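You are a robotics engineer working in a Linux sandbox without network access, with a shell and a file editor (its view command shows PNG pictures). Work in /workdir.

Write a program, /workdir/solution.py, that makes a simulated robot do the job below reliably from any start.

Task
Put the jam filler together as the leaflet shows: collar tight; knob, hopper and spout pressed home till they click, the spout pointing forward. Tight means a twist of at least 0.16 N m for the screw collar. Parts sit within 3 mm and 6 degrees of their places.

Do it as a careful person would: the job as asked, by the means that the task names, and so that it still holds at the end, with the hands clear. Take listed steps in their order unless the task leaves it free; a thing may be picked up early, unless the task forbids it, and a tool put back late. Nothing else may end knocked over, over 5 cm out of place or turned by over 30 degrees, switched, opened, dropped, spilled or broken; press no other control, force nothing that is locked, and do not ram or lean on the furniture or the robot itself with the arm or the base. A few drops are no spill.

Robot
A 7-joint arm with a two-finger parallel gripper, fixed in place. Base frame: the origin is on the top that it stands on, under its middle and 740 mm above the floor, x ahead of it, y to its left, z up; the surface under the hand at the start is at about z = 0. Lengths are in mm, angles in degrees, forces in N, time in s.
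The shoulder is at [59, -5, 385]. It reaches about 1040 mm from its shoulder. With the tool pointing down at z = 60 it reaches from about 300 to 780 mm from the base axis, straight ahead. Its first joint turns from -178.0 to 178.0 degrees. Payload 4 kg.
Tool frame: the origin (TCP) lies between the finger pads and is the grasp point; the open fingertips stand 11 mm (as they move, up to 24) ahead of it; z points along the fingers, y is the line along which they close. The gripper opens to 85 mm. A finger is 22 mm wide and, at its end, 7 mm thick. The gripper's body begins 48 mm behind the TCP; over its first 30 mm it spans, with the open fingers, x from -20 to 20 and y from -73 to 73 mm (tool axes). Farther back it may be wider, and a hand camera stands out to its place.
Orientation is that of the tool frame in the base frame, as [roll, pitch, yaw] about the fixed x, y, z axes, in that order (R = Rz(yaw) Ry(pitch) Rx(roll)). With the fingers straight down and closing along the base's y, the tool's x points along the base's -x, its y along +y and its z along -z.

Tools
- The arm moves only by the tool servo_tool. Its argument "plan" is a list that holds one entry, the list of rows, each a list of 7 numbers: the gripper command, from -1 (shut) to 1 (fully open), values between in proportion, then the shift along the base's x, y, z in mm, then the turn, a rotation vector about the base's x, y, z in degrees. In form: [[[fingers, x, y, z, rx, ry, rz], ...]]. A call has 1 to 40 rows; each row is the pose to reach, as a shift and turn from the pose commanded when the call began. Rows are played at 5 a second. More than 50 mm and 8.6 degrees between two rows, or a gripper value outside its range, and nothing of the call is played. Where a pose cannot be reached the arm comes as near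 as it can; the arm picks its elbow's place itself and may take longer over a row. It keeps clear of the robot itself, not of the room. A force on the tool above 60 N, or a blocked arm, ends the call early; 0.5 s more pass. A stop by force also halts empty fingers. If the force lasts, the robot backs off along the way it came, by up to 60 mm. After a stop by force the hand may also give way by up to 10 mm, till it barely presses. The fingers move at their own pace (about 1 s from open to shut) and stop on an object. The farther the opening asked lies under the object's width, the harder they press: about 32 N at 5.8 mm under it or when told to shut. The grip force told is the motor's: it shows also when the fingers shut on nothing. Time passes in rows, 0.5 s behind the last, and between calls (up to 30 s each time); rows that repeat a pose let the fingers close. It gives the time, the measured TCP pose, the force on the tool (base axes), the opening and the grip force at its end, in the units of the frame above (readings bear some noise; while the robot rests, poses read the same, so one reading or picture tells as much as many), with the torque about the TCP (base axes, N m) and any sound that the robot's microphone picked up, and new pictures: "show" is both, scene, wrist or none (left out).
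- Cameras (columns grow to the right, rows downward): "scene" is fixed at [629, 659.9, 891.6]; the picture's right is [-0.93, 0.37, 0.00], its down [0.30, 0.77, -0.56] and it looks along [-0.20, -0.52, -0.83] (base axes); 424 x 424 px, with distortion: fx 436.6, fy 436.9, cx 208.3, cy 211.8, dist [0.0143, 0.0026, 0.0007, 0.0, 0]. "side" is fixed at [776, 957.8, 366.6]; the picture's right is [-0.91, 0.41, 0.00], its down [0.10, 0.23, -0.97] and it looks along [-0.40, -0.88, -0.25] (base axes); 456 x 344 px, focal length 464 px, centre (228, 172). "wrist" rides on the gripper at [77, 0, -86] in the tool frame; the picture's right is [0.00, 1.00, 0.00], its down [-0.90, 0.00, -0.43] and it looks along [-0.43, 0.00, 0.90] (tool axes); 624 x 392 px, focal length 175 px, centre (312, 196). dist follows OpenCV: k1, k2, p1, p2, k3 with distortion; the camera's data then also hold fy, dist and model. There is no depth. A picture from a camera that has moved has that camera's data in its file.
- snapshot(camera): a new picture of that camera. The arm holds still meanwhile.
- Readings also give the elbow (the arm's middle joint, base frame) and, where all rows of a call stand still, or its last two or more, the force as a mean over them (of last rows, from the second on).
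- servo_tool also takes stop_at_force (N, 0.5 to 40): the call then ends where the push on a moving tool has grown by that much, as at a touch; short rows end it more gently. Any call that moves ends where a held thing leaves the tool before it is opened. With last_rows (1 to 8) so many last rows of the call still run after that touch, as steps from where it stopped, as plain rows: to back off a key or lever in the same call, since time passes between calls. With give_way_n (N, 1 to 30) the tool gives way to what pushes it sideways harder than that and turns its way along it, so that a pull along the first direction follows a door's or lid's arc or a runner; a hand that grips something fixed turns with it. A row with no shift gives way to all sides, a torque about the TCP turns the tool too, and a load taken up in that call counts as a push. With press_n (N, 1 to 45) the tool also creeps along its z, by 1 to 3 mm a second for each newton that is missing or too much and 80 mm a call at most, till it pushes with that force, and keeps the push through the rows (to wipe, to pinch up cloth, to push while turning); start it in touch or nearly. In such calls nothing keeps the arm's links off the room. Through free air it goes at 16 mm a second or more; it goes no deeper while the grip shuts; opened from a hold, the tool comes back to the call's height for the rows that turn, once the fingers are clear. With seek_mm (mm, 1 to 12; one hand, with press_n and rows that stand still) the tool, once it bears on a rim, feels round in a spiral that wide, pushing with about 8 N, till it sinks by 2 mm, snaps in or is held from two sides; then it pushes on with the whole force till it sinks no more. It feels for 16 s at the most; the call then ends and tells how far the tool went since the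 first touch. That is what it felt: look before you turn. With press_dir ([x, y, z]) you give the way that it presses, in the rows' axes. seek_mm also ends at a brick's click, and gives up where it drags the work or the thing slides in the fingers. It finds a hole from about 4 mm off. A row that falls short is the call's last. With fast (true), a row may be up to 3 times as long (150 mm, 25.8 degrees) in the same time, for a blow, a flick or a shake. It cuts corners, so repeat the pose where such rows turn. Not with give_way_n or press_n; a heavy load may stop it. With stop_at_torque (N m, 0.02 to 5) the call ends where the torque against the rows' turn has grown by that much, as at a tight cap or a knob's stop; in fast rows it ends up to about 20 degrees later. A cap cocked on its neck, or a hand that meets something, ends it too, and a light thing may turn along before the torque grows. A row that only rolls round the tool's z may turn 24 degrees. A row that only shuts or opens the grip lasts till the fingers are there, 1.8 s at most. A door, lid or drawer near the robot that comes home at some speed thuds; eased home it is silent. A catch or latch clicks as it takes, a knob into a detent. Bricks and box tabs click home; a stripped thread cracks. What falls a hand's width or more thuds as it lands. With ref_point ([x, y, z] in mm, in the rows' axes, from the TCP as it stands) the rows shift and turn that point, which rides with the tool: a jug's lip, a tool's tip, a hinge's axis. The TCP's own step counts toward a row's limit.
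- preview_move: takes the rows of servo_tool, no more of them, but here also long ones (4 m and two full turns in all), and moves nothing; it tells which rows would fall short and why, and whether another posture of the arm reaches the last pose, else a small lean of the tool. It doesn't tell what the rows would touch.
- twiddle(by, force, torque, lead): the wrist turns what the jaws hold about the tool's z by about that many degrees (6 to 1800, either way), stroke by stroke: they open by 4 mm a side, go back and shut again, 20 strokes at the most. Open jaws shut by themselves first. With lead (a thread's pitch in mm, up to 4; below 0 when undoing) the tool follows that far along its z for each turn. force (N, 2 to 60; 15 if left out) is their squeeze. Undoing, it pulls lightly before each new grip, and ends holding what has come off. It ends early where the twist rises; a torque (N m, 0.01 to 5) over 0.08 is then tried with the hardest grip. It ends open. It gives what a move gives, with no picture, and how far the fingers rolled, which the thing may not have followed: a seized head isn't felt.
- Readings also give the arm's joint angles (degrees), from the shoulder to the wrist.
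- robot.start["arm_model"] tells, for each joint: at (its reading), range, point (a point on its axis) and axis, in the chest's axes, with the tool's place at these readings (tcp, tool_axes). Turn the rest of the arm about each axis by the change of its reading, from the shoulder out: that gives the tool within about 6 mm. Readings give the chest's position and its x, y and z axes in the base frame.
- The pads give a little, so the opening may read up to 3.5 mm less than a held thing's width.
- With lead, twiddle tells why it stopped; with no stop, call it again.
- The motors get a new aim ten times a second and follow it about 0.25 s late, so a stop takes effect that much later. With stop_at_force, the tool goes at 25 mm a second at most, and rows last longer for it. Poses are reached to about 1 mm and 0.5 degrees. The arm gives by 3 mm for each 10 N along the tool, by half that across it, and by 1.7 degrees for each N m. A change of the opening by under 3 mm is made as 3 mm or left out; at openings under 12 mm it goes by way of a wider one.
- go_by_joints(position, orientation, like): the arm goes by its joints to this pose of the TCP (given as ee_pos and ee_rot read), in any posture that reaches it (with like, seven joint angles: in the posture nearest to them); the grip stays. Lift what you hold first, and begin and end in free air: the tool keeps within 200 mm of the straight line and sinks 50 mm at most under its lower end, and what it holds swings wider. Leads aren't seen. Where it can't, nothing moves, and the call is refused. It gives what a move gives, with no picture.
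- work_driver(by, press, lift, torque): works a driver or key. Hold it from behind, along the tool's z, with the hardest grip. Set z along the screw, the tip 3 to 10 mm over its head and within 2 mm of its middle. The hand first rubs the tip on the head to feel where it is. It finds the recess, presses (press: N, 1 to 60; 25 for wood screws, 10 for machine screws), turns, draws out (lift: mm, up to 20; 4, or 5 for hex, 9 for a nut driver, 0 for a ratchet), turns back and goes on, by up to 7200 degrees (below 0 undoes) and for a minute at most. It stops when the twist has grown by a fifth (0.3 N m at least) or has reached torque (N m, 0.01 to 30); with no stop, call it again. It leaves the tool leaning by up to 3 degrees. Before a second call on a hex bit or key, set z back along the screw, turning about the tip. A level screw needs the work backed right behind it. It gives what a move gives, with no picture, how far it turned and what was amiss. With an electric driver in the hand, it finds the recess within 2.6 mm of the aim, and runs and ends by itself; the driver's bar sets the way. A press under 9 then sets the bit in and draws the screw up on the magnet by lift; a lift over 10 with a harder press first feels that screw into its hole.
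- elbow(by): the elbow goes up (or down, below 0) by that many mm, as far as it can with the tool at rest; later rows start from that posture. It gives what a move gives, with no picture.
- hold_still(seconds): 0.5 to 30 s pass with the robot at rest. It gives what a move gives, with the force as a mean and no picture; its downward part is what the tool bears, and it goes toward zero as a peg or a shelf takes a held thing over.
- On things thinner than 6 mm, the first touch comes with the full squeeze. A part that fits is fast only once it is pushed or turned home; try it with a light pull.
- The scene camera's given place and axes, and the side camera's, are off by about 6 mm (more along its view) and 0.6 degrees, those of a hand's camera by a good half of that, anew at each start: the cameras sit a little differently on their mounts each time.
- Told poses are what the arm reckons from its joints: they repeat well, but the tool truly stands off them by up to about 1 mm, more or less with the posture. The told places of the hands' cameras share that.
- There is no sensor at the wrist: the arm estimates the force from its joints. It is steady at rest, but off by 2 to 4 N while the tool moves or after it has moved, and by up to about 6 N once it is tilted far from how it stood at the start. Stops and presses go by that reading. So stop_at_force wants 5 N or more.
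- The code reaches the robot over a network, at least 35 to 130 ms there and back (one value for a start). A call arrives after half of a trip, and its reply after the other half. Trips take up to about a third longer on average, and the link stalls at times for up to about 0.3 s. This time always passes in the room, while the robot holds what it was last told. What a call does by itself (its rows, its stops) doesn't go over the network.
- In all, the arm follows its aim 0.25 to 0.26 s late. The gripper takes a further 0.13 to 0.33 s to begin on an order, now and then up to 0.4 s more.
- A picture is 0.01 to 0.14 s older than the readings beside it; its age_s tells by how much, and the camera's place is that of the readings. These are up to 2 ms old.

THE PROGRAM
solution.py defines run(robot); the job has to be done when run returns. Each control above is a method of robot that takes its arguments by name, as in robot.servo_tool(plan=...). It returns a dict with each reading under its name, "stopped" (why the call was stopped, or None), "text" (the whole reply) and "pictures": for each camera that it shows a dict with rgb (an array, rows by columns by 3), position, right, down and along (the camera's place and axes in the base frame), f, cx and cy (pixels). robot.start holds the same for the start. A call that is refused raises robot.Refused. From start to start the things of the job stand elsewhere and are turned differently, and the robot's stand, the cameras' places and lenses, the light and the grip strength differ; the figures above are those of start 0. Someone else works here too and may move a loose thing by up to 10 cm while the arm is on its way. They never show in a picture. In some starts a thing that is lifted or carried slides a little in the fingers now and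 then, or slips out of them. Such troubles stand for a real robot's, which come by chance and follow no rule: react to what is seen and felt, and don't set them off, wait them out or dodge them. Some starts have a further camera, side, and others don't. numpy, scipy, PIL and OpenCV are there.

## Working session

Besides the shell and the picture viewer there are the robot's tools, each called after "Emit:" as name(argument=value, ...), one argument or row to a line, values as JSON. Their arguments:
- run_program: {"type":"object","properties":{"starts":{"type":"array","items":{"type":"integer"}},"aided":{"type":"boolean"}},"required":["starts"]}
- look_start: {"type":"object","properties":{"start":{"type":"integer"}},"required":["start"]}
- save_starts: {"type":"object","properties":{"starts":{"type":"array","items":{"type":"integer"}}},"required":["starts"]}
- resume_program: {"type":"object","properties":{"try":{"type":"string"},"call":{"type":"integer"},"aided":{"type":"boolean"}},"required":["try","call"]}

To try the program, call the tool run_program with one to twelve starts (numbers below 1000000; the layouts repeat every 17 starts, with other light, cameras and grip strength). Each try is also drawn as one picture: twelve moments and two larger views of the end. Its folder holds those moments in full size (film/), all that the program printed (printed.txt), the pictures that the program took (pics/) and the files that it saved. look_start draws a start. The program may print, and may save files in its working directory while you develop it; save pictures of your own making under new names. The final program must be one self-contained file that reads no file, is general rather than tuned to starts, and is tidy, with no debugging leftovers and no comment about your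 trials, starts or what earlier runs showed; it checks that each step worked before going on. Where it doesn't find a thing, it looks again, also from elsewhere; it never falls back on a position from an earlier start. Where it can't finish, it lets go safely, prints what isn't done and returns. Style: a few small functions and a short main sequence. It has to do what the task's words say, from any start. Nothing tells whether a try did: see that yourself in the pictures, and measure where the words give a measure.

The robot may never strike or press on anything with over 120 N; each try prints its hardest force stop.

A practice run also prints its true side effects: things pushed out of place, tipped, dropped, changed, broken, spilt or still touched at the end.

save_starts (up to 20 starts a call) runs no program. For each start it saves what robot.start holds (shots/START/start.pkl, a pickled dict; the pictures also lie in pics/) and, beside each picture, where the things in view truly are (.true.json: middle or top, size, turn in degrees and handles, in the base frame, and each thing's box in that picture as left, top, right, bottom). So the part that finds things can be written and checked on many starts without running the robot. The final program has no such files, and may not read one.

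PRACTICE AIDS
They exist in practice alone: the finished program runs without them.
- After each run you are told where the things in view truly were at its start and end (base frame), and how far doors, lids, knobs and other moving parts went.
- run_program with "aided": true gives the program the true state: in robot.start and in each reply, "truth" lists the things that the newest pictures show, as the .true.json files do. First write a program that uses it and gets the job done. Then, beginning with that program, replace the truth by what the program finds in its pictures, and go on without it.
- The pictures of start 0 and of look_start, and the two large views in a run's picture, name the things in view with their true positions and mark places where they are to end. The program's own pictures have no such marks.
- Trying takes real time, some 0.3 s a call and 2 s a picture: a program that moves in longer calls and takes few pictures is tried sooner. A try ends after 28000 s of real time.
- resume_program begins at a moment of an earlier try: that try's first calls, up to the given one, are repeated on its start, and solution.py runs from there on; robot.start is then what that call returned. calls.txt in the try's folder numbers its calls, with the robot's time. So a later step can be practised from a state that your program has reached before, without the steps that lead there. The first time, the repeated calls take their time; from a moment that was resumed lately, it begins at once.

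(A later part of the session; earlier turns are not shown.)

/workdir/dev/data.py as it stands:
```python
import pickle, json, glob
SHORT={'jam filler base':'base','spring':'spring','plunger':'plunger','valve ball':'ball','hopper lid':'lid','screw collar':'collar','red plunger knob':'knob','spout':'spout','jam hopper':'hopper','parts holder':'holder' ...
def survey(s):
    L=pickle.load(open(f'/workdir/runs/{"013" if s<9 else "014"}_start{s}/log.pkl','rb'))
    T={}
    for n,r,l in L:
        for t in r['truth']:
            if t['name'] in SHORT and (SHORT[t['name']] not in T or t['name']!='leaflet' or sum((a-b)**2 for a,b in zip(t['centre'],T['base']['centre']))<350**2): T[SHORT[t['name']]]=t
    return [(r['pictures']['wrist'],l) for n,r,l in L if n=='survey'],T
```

```bash
cd /workdir && cat src/g_job.py
```

```text
# ---------------------------------------------------------------- looking

# The least evidence for a thing, in the order in which they are searched for.
ENOUGH = {"base": 0.15, "holder": 0.15, "hopper": 0.2, "lid": 0.22, "collar": 0.18, "knob": 0.22, "ball": 0.15, "plunger": 0.15,
          "spout": 0.05, "spring": 0.05}


def likely_middles(picture):
    """Places on the top round which the fixed camera sees most red and blue, the best first."""
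    view, steps = View(picture), np.arange(-900, 901, 6)
    grid = np.stack(np.meshgrid(steps, steps, [10]), -1)[:, :, 0] + SHOULDER * X
    radius = np.linalg.norm((grid - SHOULDER)[..., :2], axis=2)
    weight = cv2.GaussianBlur(view.sample(view.paint("red") + view.paint("blue"), grid) * (radius < 900), (0, 0), 20)
    while True:
        middle = grid.reshape(-1, 3)[(weight * (radius > 250)).argmax()]
        weight[np.linalg.norm(grid - middle, axis=2) < 250] = 0
        yield middle


def overview(arm, scene, middle, spread):
    """Pictures from high up, from a ring round a place."""
    ring = [(-1, -0.8, -110), (0, -1.2, -75), (0.9, -0.6, -35), (0.1, 0, 0), (0.9, 0.6, 35), (0, 1.2, 75), (-1, 0.8, 110)]
    views = []
    for out, aside, twist in ring[::-1] if arm.roll > 0 else ring:
        axes = hand_axes(bearing(middle - SHOULDER) + twist)
        place = middle + turn(bearing(middle - SHOULDER) * Z) @ [out * spread, aside * spread, 0] - axes @ CAMERA
        c = polar(pose(place, axes), twist)
        arm.travel(from_polar(np.r_[np.clip(c[0], 280, 670), c[1], 310, c[3:]]), scene)
        views.append(arm.look())
    return views


def take_stock(scene, views, middle, names, fallen):
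    """Searches the views for things and notes those that show."""
    for name in names:
        frame, evidence = search(name, views, scene, middle, 520 if fallen or name == "base" else 370, fallen)
        note("survey", name, frame, evidence)
        if evidence > ENOUGH[name]:
            scene.frames[name] = frame


def recalibrate(arm, views):
    """Corrects the hand camera's place by the views. Returns the spots that show in two of them."""
    pairs = feature_matches(views)
    arm.fix = arm.fix + calibrate(pairs)
    for view in views:
        view.correct(arm.fix)
    points, miss, sine = triangulate(pairs)
    return points[(abs(miss) < 1) & (sine > 0.12)]


def survey(arm, scene, name):
    """Finds the base, the parts and what else stands about."""
    arm.grip(85)
    for middle in islice(likely_middles(arm.robot.start["pictures"]["scene"]), 4):
        views = overview(arm, scene, middle, 150)
        scene.others = STAND + find_leaflet(recalibrate(arm, views))
        scene.views, scene.clutter = views, cKDTree(np.r_[find_clutter(views, middle), scene.clutter.data])
        take_stock(scene, views, middle, [name], False)
        if name in scene.frames:
            take_stock(scene, views, heart_of(scene, name), [other for other in ENOUGH if other != name], False)
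            close = look_at(arm, scene, to_world(scene.frames[name], [0, -70, 20]), (0, 35, 35, 35))
            scene.others = STAND + find_leaflet(recalibrate(arm, views + close))
            return refit_base(arm, scene, close)
    raise Trouble("the filler's base wasn't found")


def look_at(arm, scene, point, slants):
    views = []
    for slant in slants:
        arm.travel(viewpoint(scene, arm, point, slant, views), scene)
        views.append(arm.look())
    return views


def heart_of(scene, name):
    return to_world(scene.frames[name], SHAPES[name].heart)


def fit_anyhow(scene, name, frame, views):
    """Fits a part that may lean on something."""
    shape = SHAPES[name]
    frame, evidence = fit(shape, frame, views, 1.5 * freedom_of(shape, frame, False), scene.things([name]), 0.002)
    return frame, evidence * likeness(shape, frame, views, scene)


def look_closely(arm, scene, name):
    """Looks for a part where it was last seen, then round about. Tells whether it is about where it was."""
    place = heart_of(scene, name)
    views = look_at(arm, scene, place, (0, 40, 40) if name == "spout" else (0, 40))
    frame, evidence = search(name, views, scene, place, 60 if name == "spout" else 20, True)
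    note("close", name, frame, evidence)
    if evidence < ENOUGH[name] + 0.06:
        frame, evidence = max((frame, evidence), search(name, views, scene, place, 180, True), key=itemgetter(1))
        note("wider", name, frame, evidence)
    if evidence < ENOUGH[name]:
        frame, evidence = max((fit_anyhow(scene, name, start, views) for start in (frame, scene.frames[name])), key=itemgetter(1))
        note("wider", name, frame, evidence, text="anyhow")
    if evidence < ENOUGH[name]:
        del scene.frames[name]
        return False
    scene.frames[name] = frame
    return np.linalg.norm(heart_of(scene, name) - place) < 25


def locate(arm, scene, name):
    """Finds a loose part from close by, looking over the whole place again where it isn't near."""
    for spread in (150, 220, 80, 260, 120):
        if name not in scene.frames:
            middle = to_world(scene.frames["base"], -60 * Y)
            take_stock(scene, overview(arm, scene, middle, spread), middle, [name], True)
        if name in scene.frames and look_closely(arm, scene, name):
            return
    raise Trouble(f"the {name} wasn't found")


def covers_of(arm, scene, name):
    """What may hide a thing from the camera."""
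    return scene.things([name, arm.held]) + ([(SHAPES[arm.held], arm.tool @ arm.hold)] if arm.held else [])


def refit_base(arm, scene, views):
    """Takes the base's place, and with it that of the parts on it, from new views. Returns the change."""
    shape, old, covers = SHAPES["base"], scene.frames["base"], covers_of(arm, scene, "base")
    if sum(in_sight(shape, old, view, covers) for view in views) < 0.18:
        return np.eye(4)
    frame, evidence = refit(shape, old, views, steps_of([X, Y, 0.7 * Z], [0.3 * Z]), steps_of([4 * X, 4 * Y], [2 * Z]), covers)
    note("refit", "base", frame, evidence, text=f"sight {sum(in_sight(shape, old, view, covers) for view in views):.2f}")
    if evidence < 0.2:
        frame, evidence = max((frame, evidence), search("base", views, scene, old[:3, 3], 150), key=itemgetter(1))
        note("wider", "base", frame, evidence)
    if evidence < ENOUGH["base"]:
        raise Trouble("the base isn't in sight")
    change = frame @ np.linalg.inv(old)
    for name in ["base", *scene.fitted]:
        scene.frames[name] = change @ scene.frames[name]
    return change


def refit_rod(arm, scene, views):
    """Takes the place of the plunger, which has some play in the barrel, from new views."""
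    scene.frames["plunger"], evidence = fit(SHAPES["plunger"], scene.frames["plunger"], views, steps_of([0.7 * X, 0.7 * Y]),
                                            covers_of(arm, scene, "plunger"), 0.01)
    note("refit", "plunger", scene.frames["plunger"], evidence)


def refit_held(arm, view):
    """Takes from a view how the held part sits. One view tells no depth, so a slide is taken to have gone down."""
    x, y, z = arm.tool[:3, :3].T
    shape, frame = SHAPES[arm.held], arm.tool @ arm.hold
    axis, rolls = frame[:3, 2], arm.held == "spout"
    if rolls and arm.gap < 21.3:
        frame, evidence = fit_on_flats(frame, view)
    else:
        frame, evidence = refit(shape, frame, [view], steps_of([0.7 * x, 0.4 * y, 0.4 * z], [3 * axis if rolls else 0.5 * y]),
                                steps_of([0.5 * x, 0.4 * y, 4 * np.cross(y, np.cross(y, Z))], [6 * axis if rolls else 1.5 * y]))
    note("held", arm.held, frame, evidence, arm.tool @ arm.hold, text=arm.gap)
    arm.hold = np.linalg.inv(arm.tool) @ frame


def fit_on_flats(frame, view):
    """Fits the held spout whose hexagon has rolled onto its flats, either way round."""
    closing, axis = view.tool[:3, 1], frame[:3, 2]
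    out, askew = np.cross(closing, axis), bearing(closing @ frame[:3, :3]) % 60
    starts = [moved(frame @ pose(axes=turn(roll * Z)), shift * out) for roll in (askew, askew - 60) if abs(roll) < 45 for shift in (-3, 0, 3)]
    steps = steps_of([1.5 * out, 0.4 * closing, 1.5 * axis], [2 * axis, 2 * closing])
    return max((fit(SHAPES["spout"], start, [view], steps, stiffness=0.005) for start in starts), key=itemgetter(1))


# ---------------------------------------------------------------- handling

# In the base's frame, whose front faces -y: a part's x, the heights of its foot where it meets its seat,
# where it may be let go and where it ends, and the step in which it is tried round about when it bears on the rim.
Seat = namedtuple("Seat", "x mouth free end step")
SEATS = {"spring": Seat(24, 105, 91, 45, 2.5), "plunger": Seat(24, 105, 81, 81, 2), "collar": Seat(24, 152, 99, 93.5, 1.5),
         "knob": Seat(24, 165, 153, 153, 1.5), "spout": Seat(72, 60, 51, 44, 1.5), "ball": Seat(-56, 66, 62, 26, 3),
         "hopper": Seat(-56, 60, 45, 45, 1.8), "lid": Seat(-56, 145, 138, 138, 2.2)}
ON_ROD = ("collar", "knob")
SUNK = ("spring", "ball")  # these show only from above
THREAD = 12  # how much higher the collar may rest while it is loose

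# The tries in steps toward the camera, where a picture tells least, and across. Each round begins with a new look.
LATTICE = sorted(((i + j % 2 / 2, 0.87 * j) for i in range(-4, 5) for j in range(-2, 3)), key=lambda p: np.hypot(p[0] / 2.3, p[1]))
PROBES = LATTICE[:9], LATTICE[:1] + LATTICE[9:23]


def seat_frame(scene, name, height, spin=0):
    return scene.frames["base"] @ pose((SEATS[name].x, 0, height), turn(spin * Z))


def spin_of(scene, frame):
    """How far a part is turned from the base, by the way round that keeps the spout's nozzle off the barrel."""
    return wrap(bearing(frame[:3, 0]) - bearing(scene.frames["base"][:3, 0]) - 90) + 90


def seats(scene, name):
    """The frames in which a part may be let go in its seat, and their costs. The spout's nozzle has to stay off the barrel."""
    spins = np.arange(-45, 196, 15) if name == "spout" else np.arange(0, 360, 15)
    return (np.array([seat_frame(scene, name, SEATS[name].free, spin) for spin in spins]),
            (name == "spout") * ((spins != 0) * 3 + abs(spins) / 60))


def seat_plan(scene, name, frame):
    """How to take a part from a frame to its seat, or None. A tilted hand has too poor a hold on the hopper's wall."""
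    return best_plan(scene, name, frame, *seats(scene, name), 20 if name == "hopper" else 56)


def pick(arm, scene, name, grasp):
    """Takes a part, after a last look from right above it, and lifts it clear."""
    shape, frame = SHAPES[name], scene.frames[name]
    tool = frame @ grasp.tool
    lowest = to_world(tool, np.concatenate(finger_links(grasp.width)))[:, 2].min()
    above = (to_world(frame, shape.skin)[:, 2].max() - lowest + 18) * Z
    arm.grip(grasp.width + OPEN_BY)
    arm.travel(moved(tool, above), scene)
    view = arm.look()
    seen, evidence = fit(shape, frame, [view], freedom_of(shape, frame, True) / 2, covers_of(arm, scene, name))
    note("hover", name, seen, evidence, frame)
    if evidence < 0.1 or np.linalg.norm(to_world(seen, shape.heart) - heart_of(scene, name)) > 5:
        raise Trouble(f"the {name} isn't where it was")
    if arm.line(moved(tool, 8 * Z), stop_at_force=10) or arm.line(tool, 4, stop_at_force=10):
        raise Trouble(f"the fingers met something on the way to the {name}")
    arm.settle(tool)
    arm.grip(0)
    if abs(arm.gap - grasp.width) > 4:
        raise Trouble(f"the fingers closed to {arm.gap} mm on the {name}")
    hold = np.linalg.inv(arm.tool) @ frame
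    arm.held, arm.hold, arm.taken_with = name, moved(hold, Y * (np.linalg.inv(grasp.tool)[1, 3] - hold[1, 3])), tool
    arm.clicked = False
    if arm.line(moved(arm.tool, 12 * Z), 4, stop_at_force=12):
        let_go(arm, scene)
        raise Trouble(f"the {name} is stuck")
    arm.line(moved(arm.tool, 20 * Z), 10)


def let_go(arm, scene):
    """Opens the fingers a little and draws them back clear of the part."""
    name, arm.held = arm.held, None
    scene.frames[name] = arm.tool @ arm.hold
    arm.grip(arm.gap + RELEASE_BY)
    fingers, shares = to_world(arm.tool, np.concatenate(finger_links(arm.gap))), np.linspace(0.1, 1, 10)[:, None, None]
    way = max((-40 * arm.tool[:3, 2], 40 * Z), key=lambda way: scene.clearance(fingers + shares * way, most=1).min())
    arm.line(moved(arm.tool, way), 10)


def seat_tool(arm, scene, name):
    """The easiest tool pose for letting go of the part in its seat, the way that it sits in the fingers."""
    frames, costs = seats(scene, name)
    tools = frames @ np.linalg.inv(arm.hold)
    costs = (costs + np.minimum(strain(scene, tools, arm.gap, arm.gap + RELEASE_BY, name), 60) + 100 * (posture(tools)[1] < 0)
             + np.linalg.norm(rotation_vector(tools[:, :3, :3] @ arm.tool[:3, :3].T), axis=1) / 60)
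    return tools[costs.argmin()]


def aim(arm, scene, name):
    """Brings the held part right over its seat. Returns the tool's pose for letting it go."""
    depth = SEATS[name].mouth - SEATS[name].free
    arm.travel(moved(seat_tool(arm, scene, name), (depth + 55) * Z), scene)
    for height in (14, 3):
        view = arm.look()
        refit_held(arm, view)
        refit_base(arm, scene, [view])
        tool = seat_tool(arm, scene, name)
        if name in ON_ROD:
            refit_rod(arm, scene, [view])
            tool = moved(tool, (to_world(scene.frames["plunger"], 84 * Z) - to_world(tool @ arm.hold, 0 * Z)) * [1, 1, 0])
        above = moved(tool, (depth + height) * Z)
        near = np.linalg.norm((tool - arm.tool)[:2, 3]) < 10 and np.abs(tool - arm.tool)[:3, :3].max() < 0.35
        arm.line(above) if near else arm.travel(above, scene)
    return tool


def lower(arm, name, tool):
    """Lowers the held part into its seat, or lifts it again if it bears on the rim. Tells whether it went in."""
    seat = SEATS[name]
    depth, last = seat.mouth - seat.free, max(seat.end - seat.free, -4) - 1.5
    arm.settle(moved(tool, (depth + 3) * Z))
    heights = [*np.arange(depth + 1, max(depth - 9, last), -2), *np.arange(depth - 11, last, -4), last, last]
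    arm.follow([moved(tool, height * Z) for height in heights], stop_at_force=7)
    note("lower", name, arm.tool @ arm.hold, arm.tool[2, 3] - tool[2, 3], text=f"{bool(arm.reply['stopped'])} {(arm.tool - tool)[:2, 3].round(1)} {arm.reply['ft_force']}")
    if arm.tool[2, 3] - tool[2, 3] <= min(7, depth / 2):
        return True
    arm.line(moved(arm.tool, (tool[2, 3] + depth + 4 - arm.tool[2, 3]) * Z))
    return False


def insert(arm, scene, name):
    """Gets the held part into its seat."""
    for probes in PROBES:
        tool = aim(arm, scene, name)
        aside = unit(np.array([np.cross(tool[:3, 1], -Z), tool[:3, 1] * [1, 1, 0]])) * SEATS[name].step
        if any(lower(arm, name, moved(tool, probe @ aside)) for probe in np.array(probes)):
            return
    raise Trouble(f"the {name} doesn't go in")


def seen_seated(arm, scene, name, slants):
    """Looks whether a part sits in its seat, and notes how."""
    shape, seat, sunk = SHAPES[name], SEATS[name], name in SUNK
    scene.frames[name] = seat_frame(scene, name, seat.end)
    views = look_at(arm, scene, to_world(scene.frames[name], shape.skin[:, 2].max() * Z), slants)
    refit_base(arm, scene, views)
    frames = np.array([seat_frame(scene, name, seat.end + rise, spin) for rise in range(THREAD + 1 if name == "collar" else 1)
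                       for spin in range(0, 360, 360 if shape.round else 3)])
    expected = frames[rough_match(shape, frames, views, 1).argmax()]
    steps = steps_of([X, Y, Z / 2 if sunk else 3 * Z], [] if shape.round else [2 * X, 2 * Y, 3 * Z])
    frame, evidence = fit(shape, expected, views, steps, covers_of(arm, scene, name), 0.005)
    coloured = shape.colour == "steel" or paint_match(shape, frame[None], views)[0] > 0.3
    note("seated", name, frame, evidence, expected, text=f"paint {paint_match(shape, frame[None], views)[0]:.2f}")
    scene.frames[name] = frame
    return coloured and evidence > 0.13 and (sunk or np.linalg.norm((frame - expected)[:3, 3]) < 3)


def check_seat(arm, scene, name):
    """Makes sure that a part sits in its seat, by a second look where the first doesn't show it."""
    scene.fitted.add(name)
    if not any(seen_seated(arm, scene, name, slants) for slants in ([(0,), (0, 0)] if name in SUNK else [(55, 0), (30, 55, 55)])):
        scene.fitted.remove(name)
        raise Trouble(f"the {name} doesn't sit in its place")


def free_spot(scene, name):
    """A bare, roomy place on the top, within easy reach and near the base."""
    steps = np.arange(-350, 351, 10)
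    grid = np.stack(np.meshgrid(steps, steps, [0]), -1)[:, :, 0] + scene.frames["base"][:3, 3]
    room = np.minimum(cv2.distanceTransform(np.pad(scene.bare(grid), 1).astype(np.uint8), cv2.DIST_L2, 3)[1:-1, 1:-1] * 10 - 30,
                      scene.clearance(grid + 12 * Z, [name], 120))
    reach = np.linalg.norm((grid - SHOULDER)[..., :2], axis=2)
    return grid.reshape(-1, 3)[(room - np.maximum(abs(reach - 480) - 100, 0) / 2).argmax()]


def lay_down(arm, scene, tool):
    """Sets the held part down on the top."""
    arm.travel(moved(tool, 30 * Z), scene)
    arm.line(moved(tool, -1 * Z), 3, stop_at_force=7)
    let_go(arm, scene)


def put_by(arm, scene):
    """Sets the held part down on a free spot, the way up that it was taken."""
    spot, heart = free_spot(scene, arm.held), to_world(arm.hold, SHAPES[arm.held].heart)
    tools = np.array([pose(spot - axes @ heart, axes) for axes in turn(np.outer(np.arange(0, 360, 15), Z)) @ arm.taken_with[:3, :3]])
    tools[:, 2, 3] += 1 - batch(tools, arm.points())[..., 2].min(1)
    costs = np.minimum(strain(scene, tools, arm.gap, arm.gap + RELEASE_BY, arm.held), 60) + 100 * (posture(tools)[1] < 0)
    lay_down(arm, scene, moved(tools[costs.argmin()], -2 * Z))


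def aside_plan(scene, name):
    """How to lay a part down anew so that it can be taken to its seat, or None. The spout may be let go just above the top."""
    shape, spot, goals, costs = SHAPES[name], free_spot(scene, name), [], []
    ways = list(product(range(0, 360, 15), [0]) if shape.round else product((-12, 0, 12), range(0, 21, 4)))
    for frame in [moved(frame, spot) for way in rests(name, True) for frame in way[::2] if abs(frame[2, 1]) < 0.5]:
        onward = seat_plan(scene, name, frame)
        for spin, rise in ways if onward else ():
            goal = moved(frame @ pose(axes=turn(spin * Z)), rise * Z)
            if to_world(goal, shape.skin)[:, 2].min() > -1.5:
                goals.append(goal)
                costs.append(onward.cost + rise / 2 + (not shape.round) * abs(spin) / 6)
    return best_plan(scene, name, scene.frames[name], np.array(goals), np.array(costs)) if goals else None


def set_aside(arm, scene, name, plan):
    if not plan:
        raise Trouble(f"the {name} can't be grasped where it lies")
    note("aside", name, plan.goal, plan.cost, text=f"width {plan.grasp.width} rank {plan.grasp.cost} z {to_world(plan.goal, SHAPES[name].skin)[:, 2].min():.1f}")
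    pick(arm, scene, name, plan.grasp)
    lay_down(arm, scene, plan.goal @ np.linalg.inv(arm.hold))


def slide_clear(arm, scene, name):
    """Draws the spout away from what it lies against, with shut fingers on its hexagon."""
    skin, heart, ways = to_world(scene.frames[name], SHAPES[name].skin), heart_of(scene, name), ring(Z, 24)
    paths = skin + np.outer(np.arange(5, 41, 5), ways).reshape(-1, len(ways), 1, 3)
    room = np.minimum(scene.clearance(paths, [name], 20).min(2), 0.5 * np.arange(5, 41, 5)[:, None]).mean(0)
    way = ways[(room + 15 * scene.bare(paths[-1]).mean(1) + 2 * ways @ unit(free_spot(scene, name) - heart)).argmax()]
    tool = upright_hand(scene, name, heart + 20 * Z, 0, 0, range(0, 360, 15), (0, -15, 15, -30, 30))
    note("slide", name, tool, 0, text=way)
    arm.grip(0)
    arm.travel(moved(tool, 30 * Z), scene)
    if not arm.line(moved(tool, -16 * Z), 3, stop_at_force=6):
        raise Trouble(f"the {name} isn't where it was")
    arm.line(moved(arm.tool, 40 * way), 4, stop_at_force=15)
    scene.frames[name] = moved(scene.frames[name], (arm.tool - tool)[:3, 3] * [1, 1, 0])
    arm.line(moved(arm.tool, 40 * Z))
    arm.grip(50)


def part_in_the_way(scene, name):
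    """The loose part without which there would be most ways to grasp another, or None."""
    def ways_without(other):
        emptier = copy(scene)
        emptier.frames = {key: frame for key, frame in scene.frames.items() if key != other}
        return len(picks(emptier, name, scene.frames[name]))

    return max([None, *(set(SEATS) & set(scene.frames) - scene.fitted - {name})], key=ways_without)


def make_ready(arm, scene, name):
    """Finds a part and the plan to take it to its seat, laying it down anew or making room for the hand where needed."""
    for _ in range(5):
        locate(arm, scene, name)
        direct = seat_plan(scene, name, scene.frames[name])
        detour = None if direct and direct.cost < 25 else aside_plan(scene, name)
        if direct and (not detour or direct.cost < detour.cost + 5):
            return direct
        if detour and (detour.cost < 45 or name != "spout"):
            set_aside(arm, scene, name, detour)
        elif other := part_in_the_way(scene, name):
            locate(arm, scene, other)
            set_aside(arm, scene, other, aside_plan(scene, other))
        elif name == "spout":
            slide_clear(arm, scene, name)
        else:
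            raise Trouble(f"the {name} can't be grasped where it lies")
    raise Trouble(f"the {name} doesn't come to lie so that it can be put in")


def back_off(arm, scene):
    """Sets down what is held and takes the open hand up."""
    if arm.held:
        arm.line(moved(arm.tool, 30 * Z))
        put_by(arm, scene)
    arm.grip(arm.gap + RELEASE_BY)
    arm.line(arm.tool @ pose(-np.clip(230 - arm.tool[2, 3], 10, 70) * Z))


def upright_hand(scene, name, point, width, opening, headings, tilts=(0,)):
    """The easiest tool pose with the fingers down and their tips at a point."""
    axes = [hand_axes(bearing(scene.frames["base"][:3, 0]) + heading, tilt) for heading in headings for tilt in tilts]
    tools = np.array([pose(point - fingertip(width) * a[:, 2], a) for a in axes])
    costs = strain(scene, tools, width, opening, name) + abs(posture(tools)[0]) / 100
    if costs.min() == np.inf:
        raise Trouble(f"the {name} can't be reached")
    return tools[costs.argmin()]


def approach(arm, scene, tool, opening, height):
    """Comes down to a pose at the filler after a last look at the base. Returns that pose, corrected."""
    arm.grip(opening)
    arm.travel(moved(tool, height * Z), scene)
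    corrected = refit_base(arm, scene, [arm.look()]) @ tool
    if np.linalg.norm((corrected - tool)[:3, 3]) > 4:
        raise Trouble("the base has moved")
    if arm.line(corrected, 6, stop_at_force=10):
        raise Trouble("the fingers met something on their way down")
    arm.settle(corrected)
    return corrected


# ---------------------------------------------------------------- the steps

def put(arm, scene, name):
    """Puts a loose part into its seat. One that slips out right above its seat may have fallen into it."""
    try:
        plan = make_ready(arm, scene, name)
        note("plan", name, plan.goal, plan.cost, text=f"tilt {angle_between((plan.goal @ plan.grasp.tool)[:3, 2], -Z):.0f} width {plan.grasp.width} rank {plan.grasp.cost}")
        pick(arm, scene, name, plan.grasp)
        insert(arm, scene, name)
        let_go(arm, scene)
    except Lost:
        if np.linalg.norm((arm.tool @ arm.hold - seat_frame(scene, name, 0))[:2, 3]) > 25:
            del scene.frames[name]
            raise
        back_off(arm, scene)
    check_seat(arm, scene, name)


def screw(arm, scene, name, way):
    """Turns the collar down (way 1) till the twist stops it twice running, or back up (way -1). Tells whether it stopped."""
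    tool = upright_hand(scene, name, seat_frame(scene, name, SEATS[name].end + 10)[:3, 3], 49, 63, range(0, 360, 15))
    tool, stops = approach(arm, scene, tool, 63, 70), 0
    for _ in range(8 if way > 0 else 1):
        reply = arm.note(arm.robot.twiddle(by=600 * way, force=30, torque=0.3 if way > 0 else 0.6, lead=3 * way))
        note("twiddle", name, arm.tool, arm.tool[2, 3], text=reply["text"][reply["text"].find("fingers rolled"):])
        stops = stops + 1 if "twist" in (reply["stopped"] or "") else 0
        arm.grip(63)
        if stops == 2:
            break
        arm.line(tool)
    arm.line(moved(arm.tool, 75 * Z))
    return stops == 2


def tighten(arm, scene, name):
    """Screws the collar tight. Undoes it if it binds before it is down."""
    stopped = screw(arm, scene, name, 1)
    check_seat(arm, scene, name)
    down = to_local(seat_frame(scene, name, SEATS[name].end), scene.frames[name][:3, 3])[2] < 3
    if not down:
        screw(arm, scene, name, -1)
    if not (stopped and down):
        raise Trouble("the collar isn't tight")


def turn_nozzle(arm, scene, name, spin, goal):
    """Takes the loose spout by its nozzle and turns it toward a goal. Returns the spin to which one grip reached."""
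    spins = np.linspace(spin, goal, int(abs(spin - goal) / 5) + 2)
    arc = np.array([seat_frame(scene, name, SEATS[name].end, s) for s in spins])
    options = [grasp for radius in (32, 45) for grasp in pinches(np.array([0, -radius, 52]), X, 8, 6, 0) if grasp.tool[2, 2] < -0.8]
    costs = np.array([strain(scene, arc @ grasp.tool, 8, 22, name) for grasp in options])
    reached = (np.cumsum(costs, 1) < np.inf).sum(1)
    best = min(range(len(options)), key=lambda i: (-reached[i], costs[i, :reached[i]].sum()))
    if reached[best] < 2:
        raise Trouble("the spout's nozzle can't be reached")
    note("turn", name, arc[0], spin, text=f"{reached[best]} of {len(arc)}")
    tools = arc[:reached[best]] @ options[best].tool
    tools = approach(arm, scene, tools[0], 22, 30) @ np.linalg.inv(tools[0]) @ tools
    arm.grip(0)
    arm.follow([*tools, tools[-1]])
    arm.settle(tools[-1])
    arm.grip(22)
    arm.line(arm.tool @ pose(-30 * Z), 10)
    return spins[reached[best] - 1]


def point_forward(arm, scene, name):
    """Turns the spout till it is seen to point forward, allowing for how far it was left off the last aim."""
    bias = 0
    for tolerance in (2.5, 2.5, 3, 3.5, 4):
        spin = spin_of(scene, scene.frames[name])
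        if abs(spin) < tolerance or arm.clicked:
            return
        aimed = turn_nozzle(arm, scene, name, spin - bias, -bias)
        check_seat(arm, scene, name)
        bias = np.clip(spin_of(scene, scene.frames[name]) - aimed, -5, 5)
    raise Trouble("the spout doesn't point forward")


# The forces with which a part is pressed, and how far it is rocked in the base's x and y meanwhile.
PUSHES = [(24, 0, 0), (26, 0, 0), (30, 0, 0), (30, 0, 1.5), (30, 1.5, 0), (30, -1.5, 0), (32, 0, -1)]


def press_home(arm, scene, name):
    """Presses the knob on its top, the spout on its bend or the hopper on its floor with shut fingers till it clicks."""
    if not arm.clicked:
        spot, height = {"knob": ((0, 0, 28), 20), "spout": ((0, -5, 58), 20), "hopper": ((0, 0, 42.5), 75)}[name]
        tool = upright_hand(scene, name, to_world(seat_frame(scene, name, SEATS[name].end), spot), 0, 0,
                            range(0, 360, 180 if name == "spout" else 15), (0, -5, 5))
        tool = approach(arm, scene, moved(tool, 8 * Z), 0, height)
        arm.line(moved(tool, -12 * Z), 2, stop_at_force=7)
        sag = 3 * (name == "spout")  # the loose spout leans toward its nozzle
        for force, x, y in PUSHES:
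            if not arm.clicked:
                shift = (tool[:3, 3] + scene.frames["base"][:3, :3] @ [x, y + sag, 0] - arm.tool[:3, 3]) * [1, 1, 0]
                arm.follow([moved(arm.tool, share * shift) for share in np.linspace(0, 1, 7)], press_n=force, press_dir=[0, 0, -1])
                note("push", name, arm.tool, force, text=f"{arm.clicked} {arm.reply['ft_force']} {((arm.tool - tool)[:3, 3] @ scene.frames['base'][:3, :3]).round(1)}")
        arm.line(moved(tool, height * Z))
    check_seat(arm, scene, name)
    if not arm.clicked:
        raise Trouble(f"the {name} didn't click")


FINISHING = {"collar": [tighten], "knob": [press_home], "spout": [point_forward, press_home], "hopper": [press_home]}
TRIES = 6


def install(arm, scene, name):
    if name not in scene.fitted:
        put(arm, scene, name)
    for finish in FINISHING.get(name, []):
        finish(arm, scene, name)


def persist(step, arm, scene, name):
    """Does a step, backing off and trying again after trouble. Tells whether it worked."""
    for _ in range(TRIES):
        try:
            step(arm, scene, name)
            return True
        except (Trouble, arm.robot.Refused) as trouble:
            print(f"{name}: {trouble}")
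        for _ in range(2):
            with suppress(Trouble, arm.robot.Refused):
                back_off(arm, scene)
                break
    return False


STEPS = [(survey, "base")] + [(install, name) for name in SEATS]


def run(robot):
    arm, scene = Arm(robot), Scene()
    for index, (step, name) in enumerate(STEPS):
        if not persist(step, arm, scene, name):
            print("Not done:", ", ".join(f"{step.__name__} {name}" for step, name in STEPS[index:]))
            return
    print("The jam filler is put together.")
```

```bash
cd /workdir && cat dev/hook.py dev/ed.py dev/load.py dev/t7.py dev/t19.py && ls runs | tail -30
```

```text
# ======================= development hooks (not part of the final file)
import pickle as _pk, time as _time, traceback as _tb
_SHORT={'jam filler base':'base','spring':'spring','plunger':'plunger','valve ball':'ball','hopper lid':'lid','screw collar':'collar','red plunger knob':'knob','spout':'spout','jam hopper':'hopper','parts holder':'holder'}
_S=dict(truth={},log=[],calls=0,t0=_time.time(),arm=None,scene=None,looks=0)
def note(kind,name,frame,value,before=None,text=''):
    sk=SHAPES[name].skin; w=to_world(frame,sk); c=to_world(frame,(sk.min(0)+sk.max(0))/2); t=_S['truth'].get(name); e=''
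    if t is not None and kind in('survey','close','wider','refit','held','hover','seated'):
        e=f"err {(c-t['centre']).round(1)} tilt {angle_between(frame[:3,2],Z):.0f}/{t['tilt']}"+(f" yaw {wrap(bearing(frame[:3,0])-t['yaw']):.1f}" if name in('base','spout') else '')
    elif kind in('survey','close','wider','refit','held','hover','seated'): e=f"at {c.round(1)} tilt {angle_between(frame[:3,2],Z):.0f}"
    if before is not None: e+=f" d {(c-to_world(before,(sk.min(0)+sk.max(0))/2)).round(1)}"
    print(f"{_S['calls']:3d} {_time.time()-_S['t0']:3.0f}s {kind} {name} {value:.2f} {e} {text}".replace('\n',' | '),flush=True)
    a,sc=_S['arm'],_S['scene']
    _S['log'].append(('note',dict(kind=kind,name=name,frame=frame,value=value,before=before,call=_S['calls'],frames=dict(sc.frames),fitted=list(sc.fitted),held=a.held,hold=a.hold,fix=a.fix,truth=dict(_S['truth']))))
class _Robot:
    def __init__(s,r): s.r=r; s.start=r.start; s.Refused=r.Refused
    def __getattr__(s,k):
        def f(**kw):
            r=getattr(s.r,k)(**kw); _S['calls']+=1
            for t in r.get('truth') or []:
                if t['name'] in _SHORT: _S['truth'][_SHORT[t['name']]]=t
            a=_S['arm']
            if k=='snapshot': _S['log'].append(('look',dict(picture=r['pictures'][kw['camera']],tool=a.tool,gap=a.gap,call=_S['calls'],truth=dict(_S['truth']))))
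            else:
                _S['log'].append(('move',dict(call=_S['calls'],reply={x:y for x,y in r.items() if x not in('truth','pictures')},kw={x:y for x,y in kw.items() if x!='plan'},truth=dict(_S['truth']))))
                h=[l for l in r['text'].split('\n') if l.startswith('heard')]
                if h or (r['stopped'] and 'as was asked' not in r['stopped'] and k!='twiddle'): print(f"{_S['calls']:3d}      *",h,r['stopped'],r['ee_pos'],r['finger_gap'],flush=True)
            return r
        return f
_Arm,_Scene,_run,_persist=Arm,Scene,run,persist
class Arm(_Arm):
    def __init__(s,r): _S['arm']=s; super().__init__(r)
class Scene(_Scene):
    def __init__(s): _S['scene']=s; super().__init__()
_aim=aim; _rng=np.random.default_rng(); _once=set()
def aim(arm,scene,name):
    if name in DROP and ('drop',name) not in _once:
        _once.add(('drop',name)); goal=moved(seat_tool(arm,scene,name),(SEATS[name].mouth-SEATS[name].free+55)*Z); u=_rng.uniform(.1,.6)
        a,b=polar(arm.tool,arm.roll),polar(goal,posture(goal[None])[0][0]); c=a+(b-a)*u; c[2]=max(b[2],a[2])
        arm.travel(from_polar(c),scene); arm.held=None; arm.grip(arm.gap+12); arm.note(arm.robot.hold_still(seconds=2)); print('DROPPED',name,'from',(arm.tool@arm.hold)[:3,3].round())
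        raise Lost('dropped on purpose')
    tool=_aim(arm,scene,name)
    if OFFSET and name not in _once:
        _once.add(name); d=turn(_rng.uniform(0,360)*Z)@X*OFFSET; print('   0 offset',d.round(1)); return moved(tool,d)
    return tool
def _state():
    a,sc=_S['arm'],_S['scene']
    return dict(call=_S['calls'],fix=a.fix,opening=a.opening,clicked=a.clicked,frames=dict(sc.frames),fitted=list(sc.fitted),others=[(s.blocks,f) for s,f in sc.others[3:]],clutter=sc.clutter.data,truth=dict(_S['truth']))
def persist(step,arm,scene,name):
    print(f"--- {_S['calls']} {step.__name__} {name}",flush=True)
    if step is install: _S['log'].append(('state',dict(step=(step.__name__,name),**_state())))
    return _persist(step,arm,scene,name)
def _restore(arm,scene,log,st):
    arm.fix,arm.opening,arm.clicked=st['fix'],st['opening'],st['clicked']; scene.frames,scene.fitted=dict(st['frames']),set(st['fitted'])
    scene.others=STAND+[(Shape('grey',(0,0,0),blocks=b),f) for b,f in st['others']]; scene.clutter=cKDTree(st['clutter']); _S['calls']=st['call']; _S['truth']=dict(st['truth'])
    scene.views=[View(d['picture'],d['tool'],d['gap'],arm.fix) for k,d in log if k=='look'][:7]
def run(robot):
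    global TRIES
    TRIES=min(TRIES,DEV_TRIES)
    if RESUME:
        log=_pk.load(open(f'/workdir/runs/{RESUME[0]}/log.pkl','rb')); st=[d for k,d in log if k=='state' and d['call']==RESUME[1]][0]
        _S['log']=[e for e in log if e[1]['call']<=RESUME[1] and not (e[0]=='state' and e[1]['call']==RESUME[1])]
        del STEPS[:[n for s,n in STEPS].index(st['step'][1])]
        STEPS.insert(0,(lambda arm,scene,name:_restore(arm,scene,log,st),'base'))
    if UNTIL: STEPS[:]=[(s,n) for s,n in STEPS if n=='base' or n in UNTIL]
    import sys,io
    out=sys.stdout; sys.stdout=f=open('trace.txt','w')
    try: _run(_Robot(robot))
    except Exception: print(_tb.format_exc())
    finally:
        _pk.dump(_S['log'],open('log.pkl','wb')); f.close(); sys.stdout=out
        print(''.join(l[:150].rstrip()+'\n' for l in open('trace.txt') if not l.strip()[:1].isdigit() and not l.startswith('---'))[-700:])
def sub(f,*pairs):
    p=f'/workdir/src/{f}'; import glob; p=glob.glob(p+'*')[0]; s=open(p).read()
    for a,b in zip(pairs[::2],pairs[1::2]):
        if isinstance(a,tuple):
            i=s.index(a[0]); j=s.index(a[1],i) if a[1] else len(s); s=s[:i]+b+s[j:]
        else:
            assert s.count(a)==1,(s.count(a),a); s=s.replace(a,b)
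    open(p,'w').write(s)
import sys,glob,pickle,time
sys.path.insert(0,'/workdir/dev')
from data import *
from u import montage
for f in sorted(glob.glob('/workdir/src/*.py')): exec(compile(open(f).read(),f,'exec'))
def toolof(l): return pose(l['ee_pos'],Rotation.from_euler('xyz',l['ee_rot'],degrees=True).as_matrix())
def draw(view,items,c,half=60,n=300):
    import u
    p=dict(rgb=view.rgb,position=view.eye,right=view.axes[:,0],down=view.axes[:,1],along=view.axes[:,2],f=view.focal[0],cx=view.middle[0]+.5,cy=view.middle[1]+.5)
    v=u.virt(p,c,half,n); im=v['rgb'].copy()
    for k,(sh,T) in enumerate(items):
        P,_=sh.outline(to_local(T,view.eye))
        for q in u.proj(v,to_world(T,P)): cv2.circle(im,(int(q[0]*8),int(q[1]*8)),6,[(0,255,0),(255,0,255),(255,255,0)][k%3],-1,cv2.LINE_AA,3)
    return im
_NOTES=[]
def note(*a,**k): pass
def runlog(r): return pickle.load(open(glob.glob(f'/workdir/runs/{r}*/log.pkl')[0],'rb'))
def looks(L): return [d for k,d in L if k=='look']
def notes(L,*kinds): return [d for k,d in L if k=='note' and (not kinds or d['kind'] in kinds)]
def viewof(d,fix): return View(d['picture'],d['tool'],d['gap'],fix)
def mid(n,F):
    sk=SHAPES[n].skin; return to_world(F,(sk.min(0)+sk.max(0))/2)
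np.set_printoptions(precision=2,suppress=True,linewidth=170)
def goodfix(r):
    import os
    f=glob.glob(f'/workdir/runs/{r}*/')[0]+'fix.npy'
    if not os.path.exists(f): np.save(f,calibrate(feature_matches([viewof(d,np.zeros(6)) for d in looks(runlog(r))[:11]])))
    return np.load(f)
def logscene(L,n):
    st=[d for k,d in L if k=='state']; sc=Scene(); sc.frames=dict(n['frames']); sc.fitted=set(n['fitted'])
    if st: sc.others=STAND+[(Shape('grey',(0,0,0),blocks=b),F) for b,F in st[0]['others']]; sc.clutter=cKDTree(st[0]['clutter'])
    return sc
exec(open('/workdir/dev/load.py').read())
def scene_at(L,call):
    st=[d for k,d in L if k=='state' and d['call']<=call][-1]; sc=Scene(); n=[d for d in notes(L) if d['call']<=call][-1]
    sc.frames,sc.fitted=dict(n['frames']),set(n["fitted"]); sc.others=STAND+[(Shape('grey',(0,0,0),blocks=b),f) for b,f in st['others']]; sc.clutter=cKDTree(st['clutter'])
    sc.views=[viewof(d,st['fix']) for d in looks(L)[:7]]
    return sc
if __name__=='__main__':
    L=runlog('016_start2'); sc=scene_at(L,27)
    for c,g in picks(sc,'spring',sc.frames['spring'])[:6]: print(round(c,2),g.cost,g.tool[:3,2])
    sc=scene_at(L,178); P=picks(sc,'spout',sc.frames['spout']); print(len(P))
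    for c,g in P[:12]: print(round(c,2),g.cost,g.width,g.tool[:3,2])
# spout (or other) plans in all layouts, from the old surveys
exec(open('/workdir/dev/load.py').read())
import data
FIX=pickle.load(open('/workdir/dev/fix.pkl','rb'))
name=sys.argv[2] if len(sys.argv)>2 else 'spout'
def desc(sc,p):
    F=sc.frames[name]; g=p.grasp; tip=to_world(g.tool,[0,0,fingertip(g.width)])
    return f"cost {p.cost:.1f} rank {g.cost:.1f} w{g.width} tip {tip[[0,2]].round(1)} tilts {angle_between((F@g.tool)[:3,2],-Z):.0f},{angle_between((p.goal@g.tool)[:3,2],-Z):.0f} cam {'up' if (p.goal@g.tool)[2,0]>0 else 'down'} spin {spin_of(sc,p.goal):.0f}"
for s in eval(sys.argv[1]):
    S,T=data.survey(s); V=[View(p,toolof(l),l['finger_gap'],FIX[s]) for p,l in S]
    sc=Scene(); P,miss,sine=triangulate(feature_matches(V)); sc.others=STAND+find_leaflet(P[(abs(miss)<1)&(sine>.12)]); sc.views=V
    sc.frames=pickle.load(open(f'/workdir/dev/fr{s}.pkl','rb')); sc.clutter=cKDTree(np.r_[find_clutter(V,sc.frames['base'][:3,3]),np.zeros((1,3))])
    for n in list(SEATS)[:list(SEATS).index(name)]: sc.frames[n]=seat_frame(sc,n,SEATS[n].end); sc.fitted.add(n)
    t=time.time(); out=f"{s}:"
    for _ in range(3):
        d=seat_plan(sc,name,sc.frames[name]); a=None if d and d.cost<25 else aside_plan(sc,name)
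        if d and (not a or d.cost<a.cost+5): out+=" SEAT "+desc(sc,d); break
        if not a: out+=f' NONE {part_in_the_way(sc,name)}'; break
        out+=" aside "+desc(sc,a)+f" (direct {d and round(d.cost)});"; sc.frames[name]=a.goal
    print(out,f"{time.time()-t:.0f}s",flush=True)
014_start16
014_start9
015_start2
016_start10
016_start2
017_start2
018_start2
019_start2
020_start0
020_start1
020_start3
020_start4
021_start0
021_start12
021_start13
021_start5
021_start7
021_start9
022_start13
022_start7
023_start0
023_start5
023_start7
023_start9
024_start0
024_start12
024_start14
024_start15
024_start7
024_start9
```

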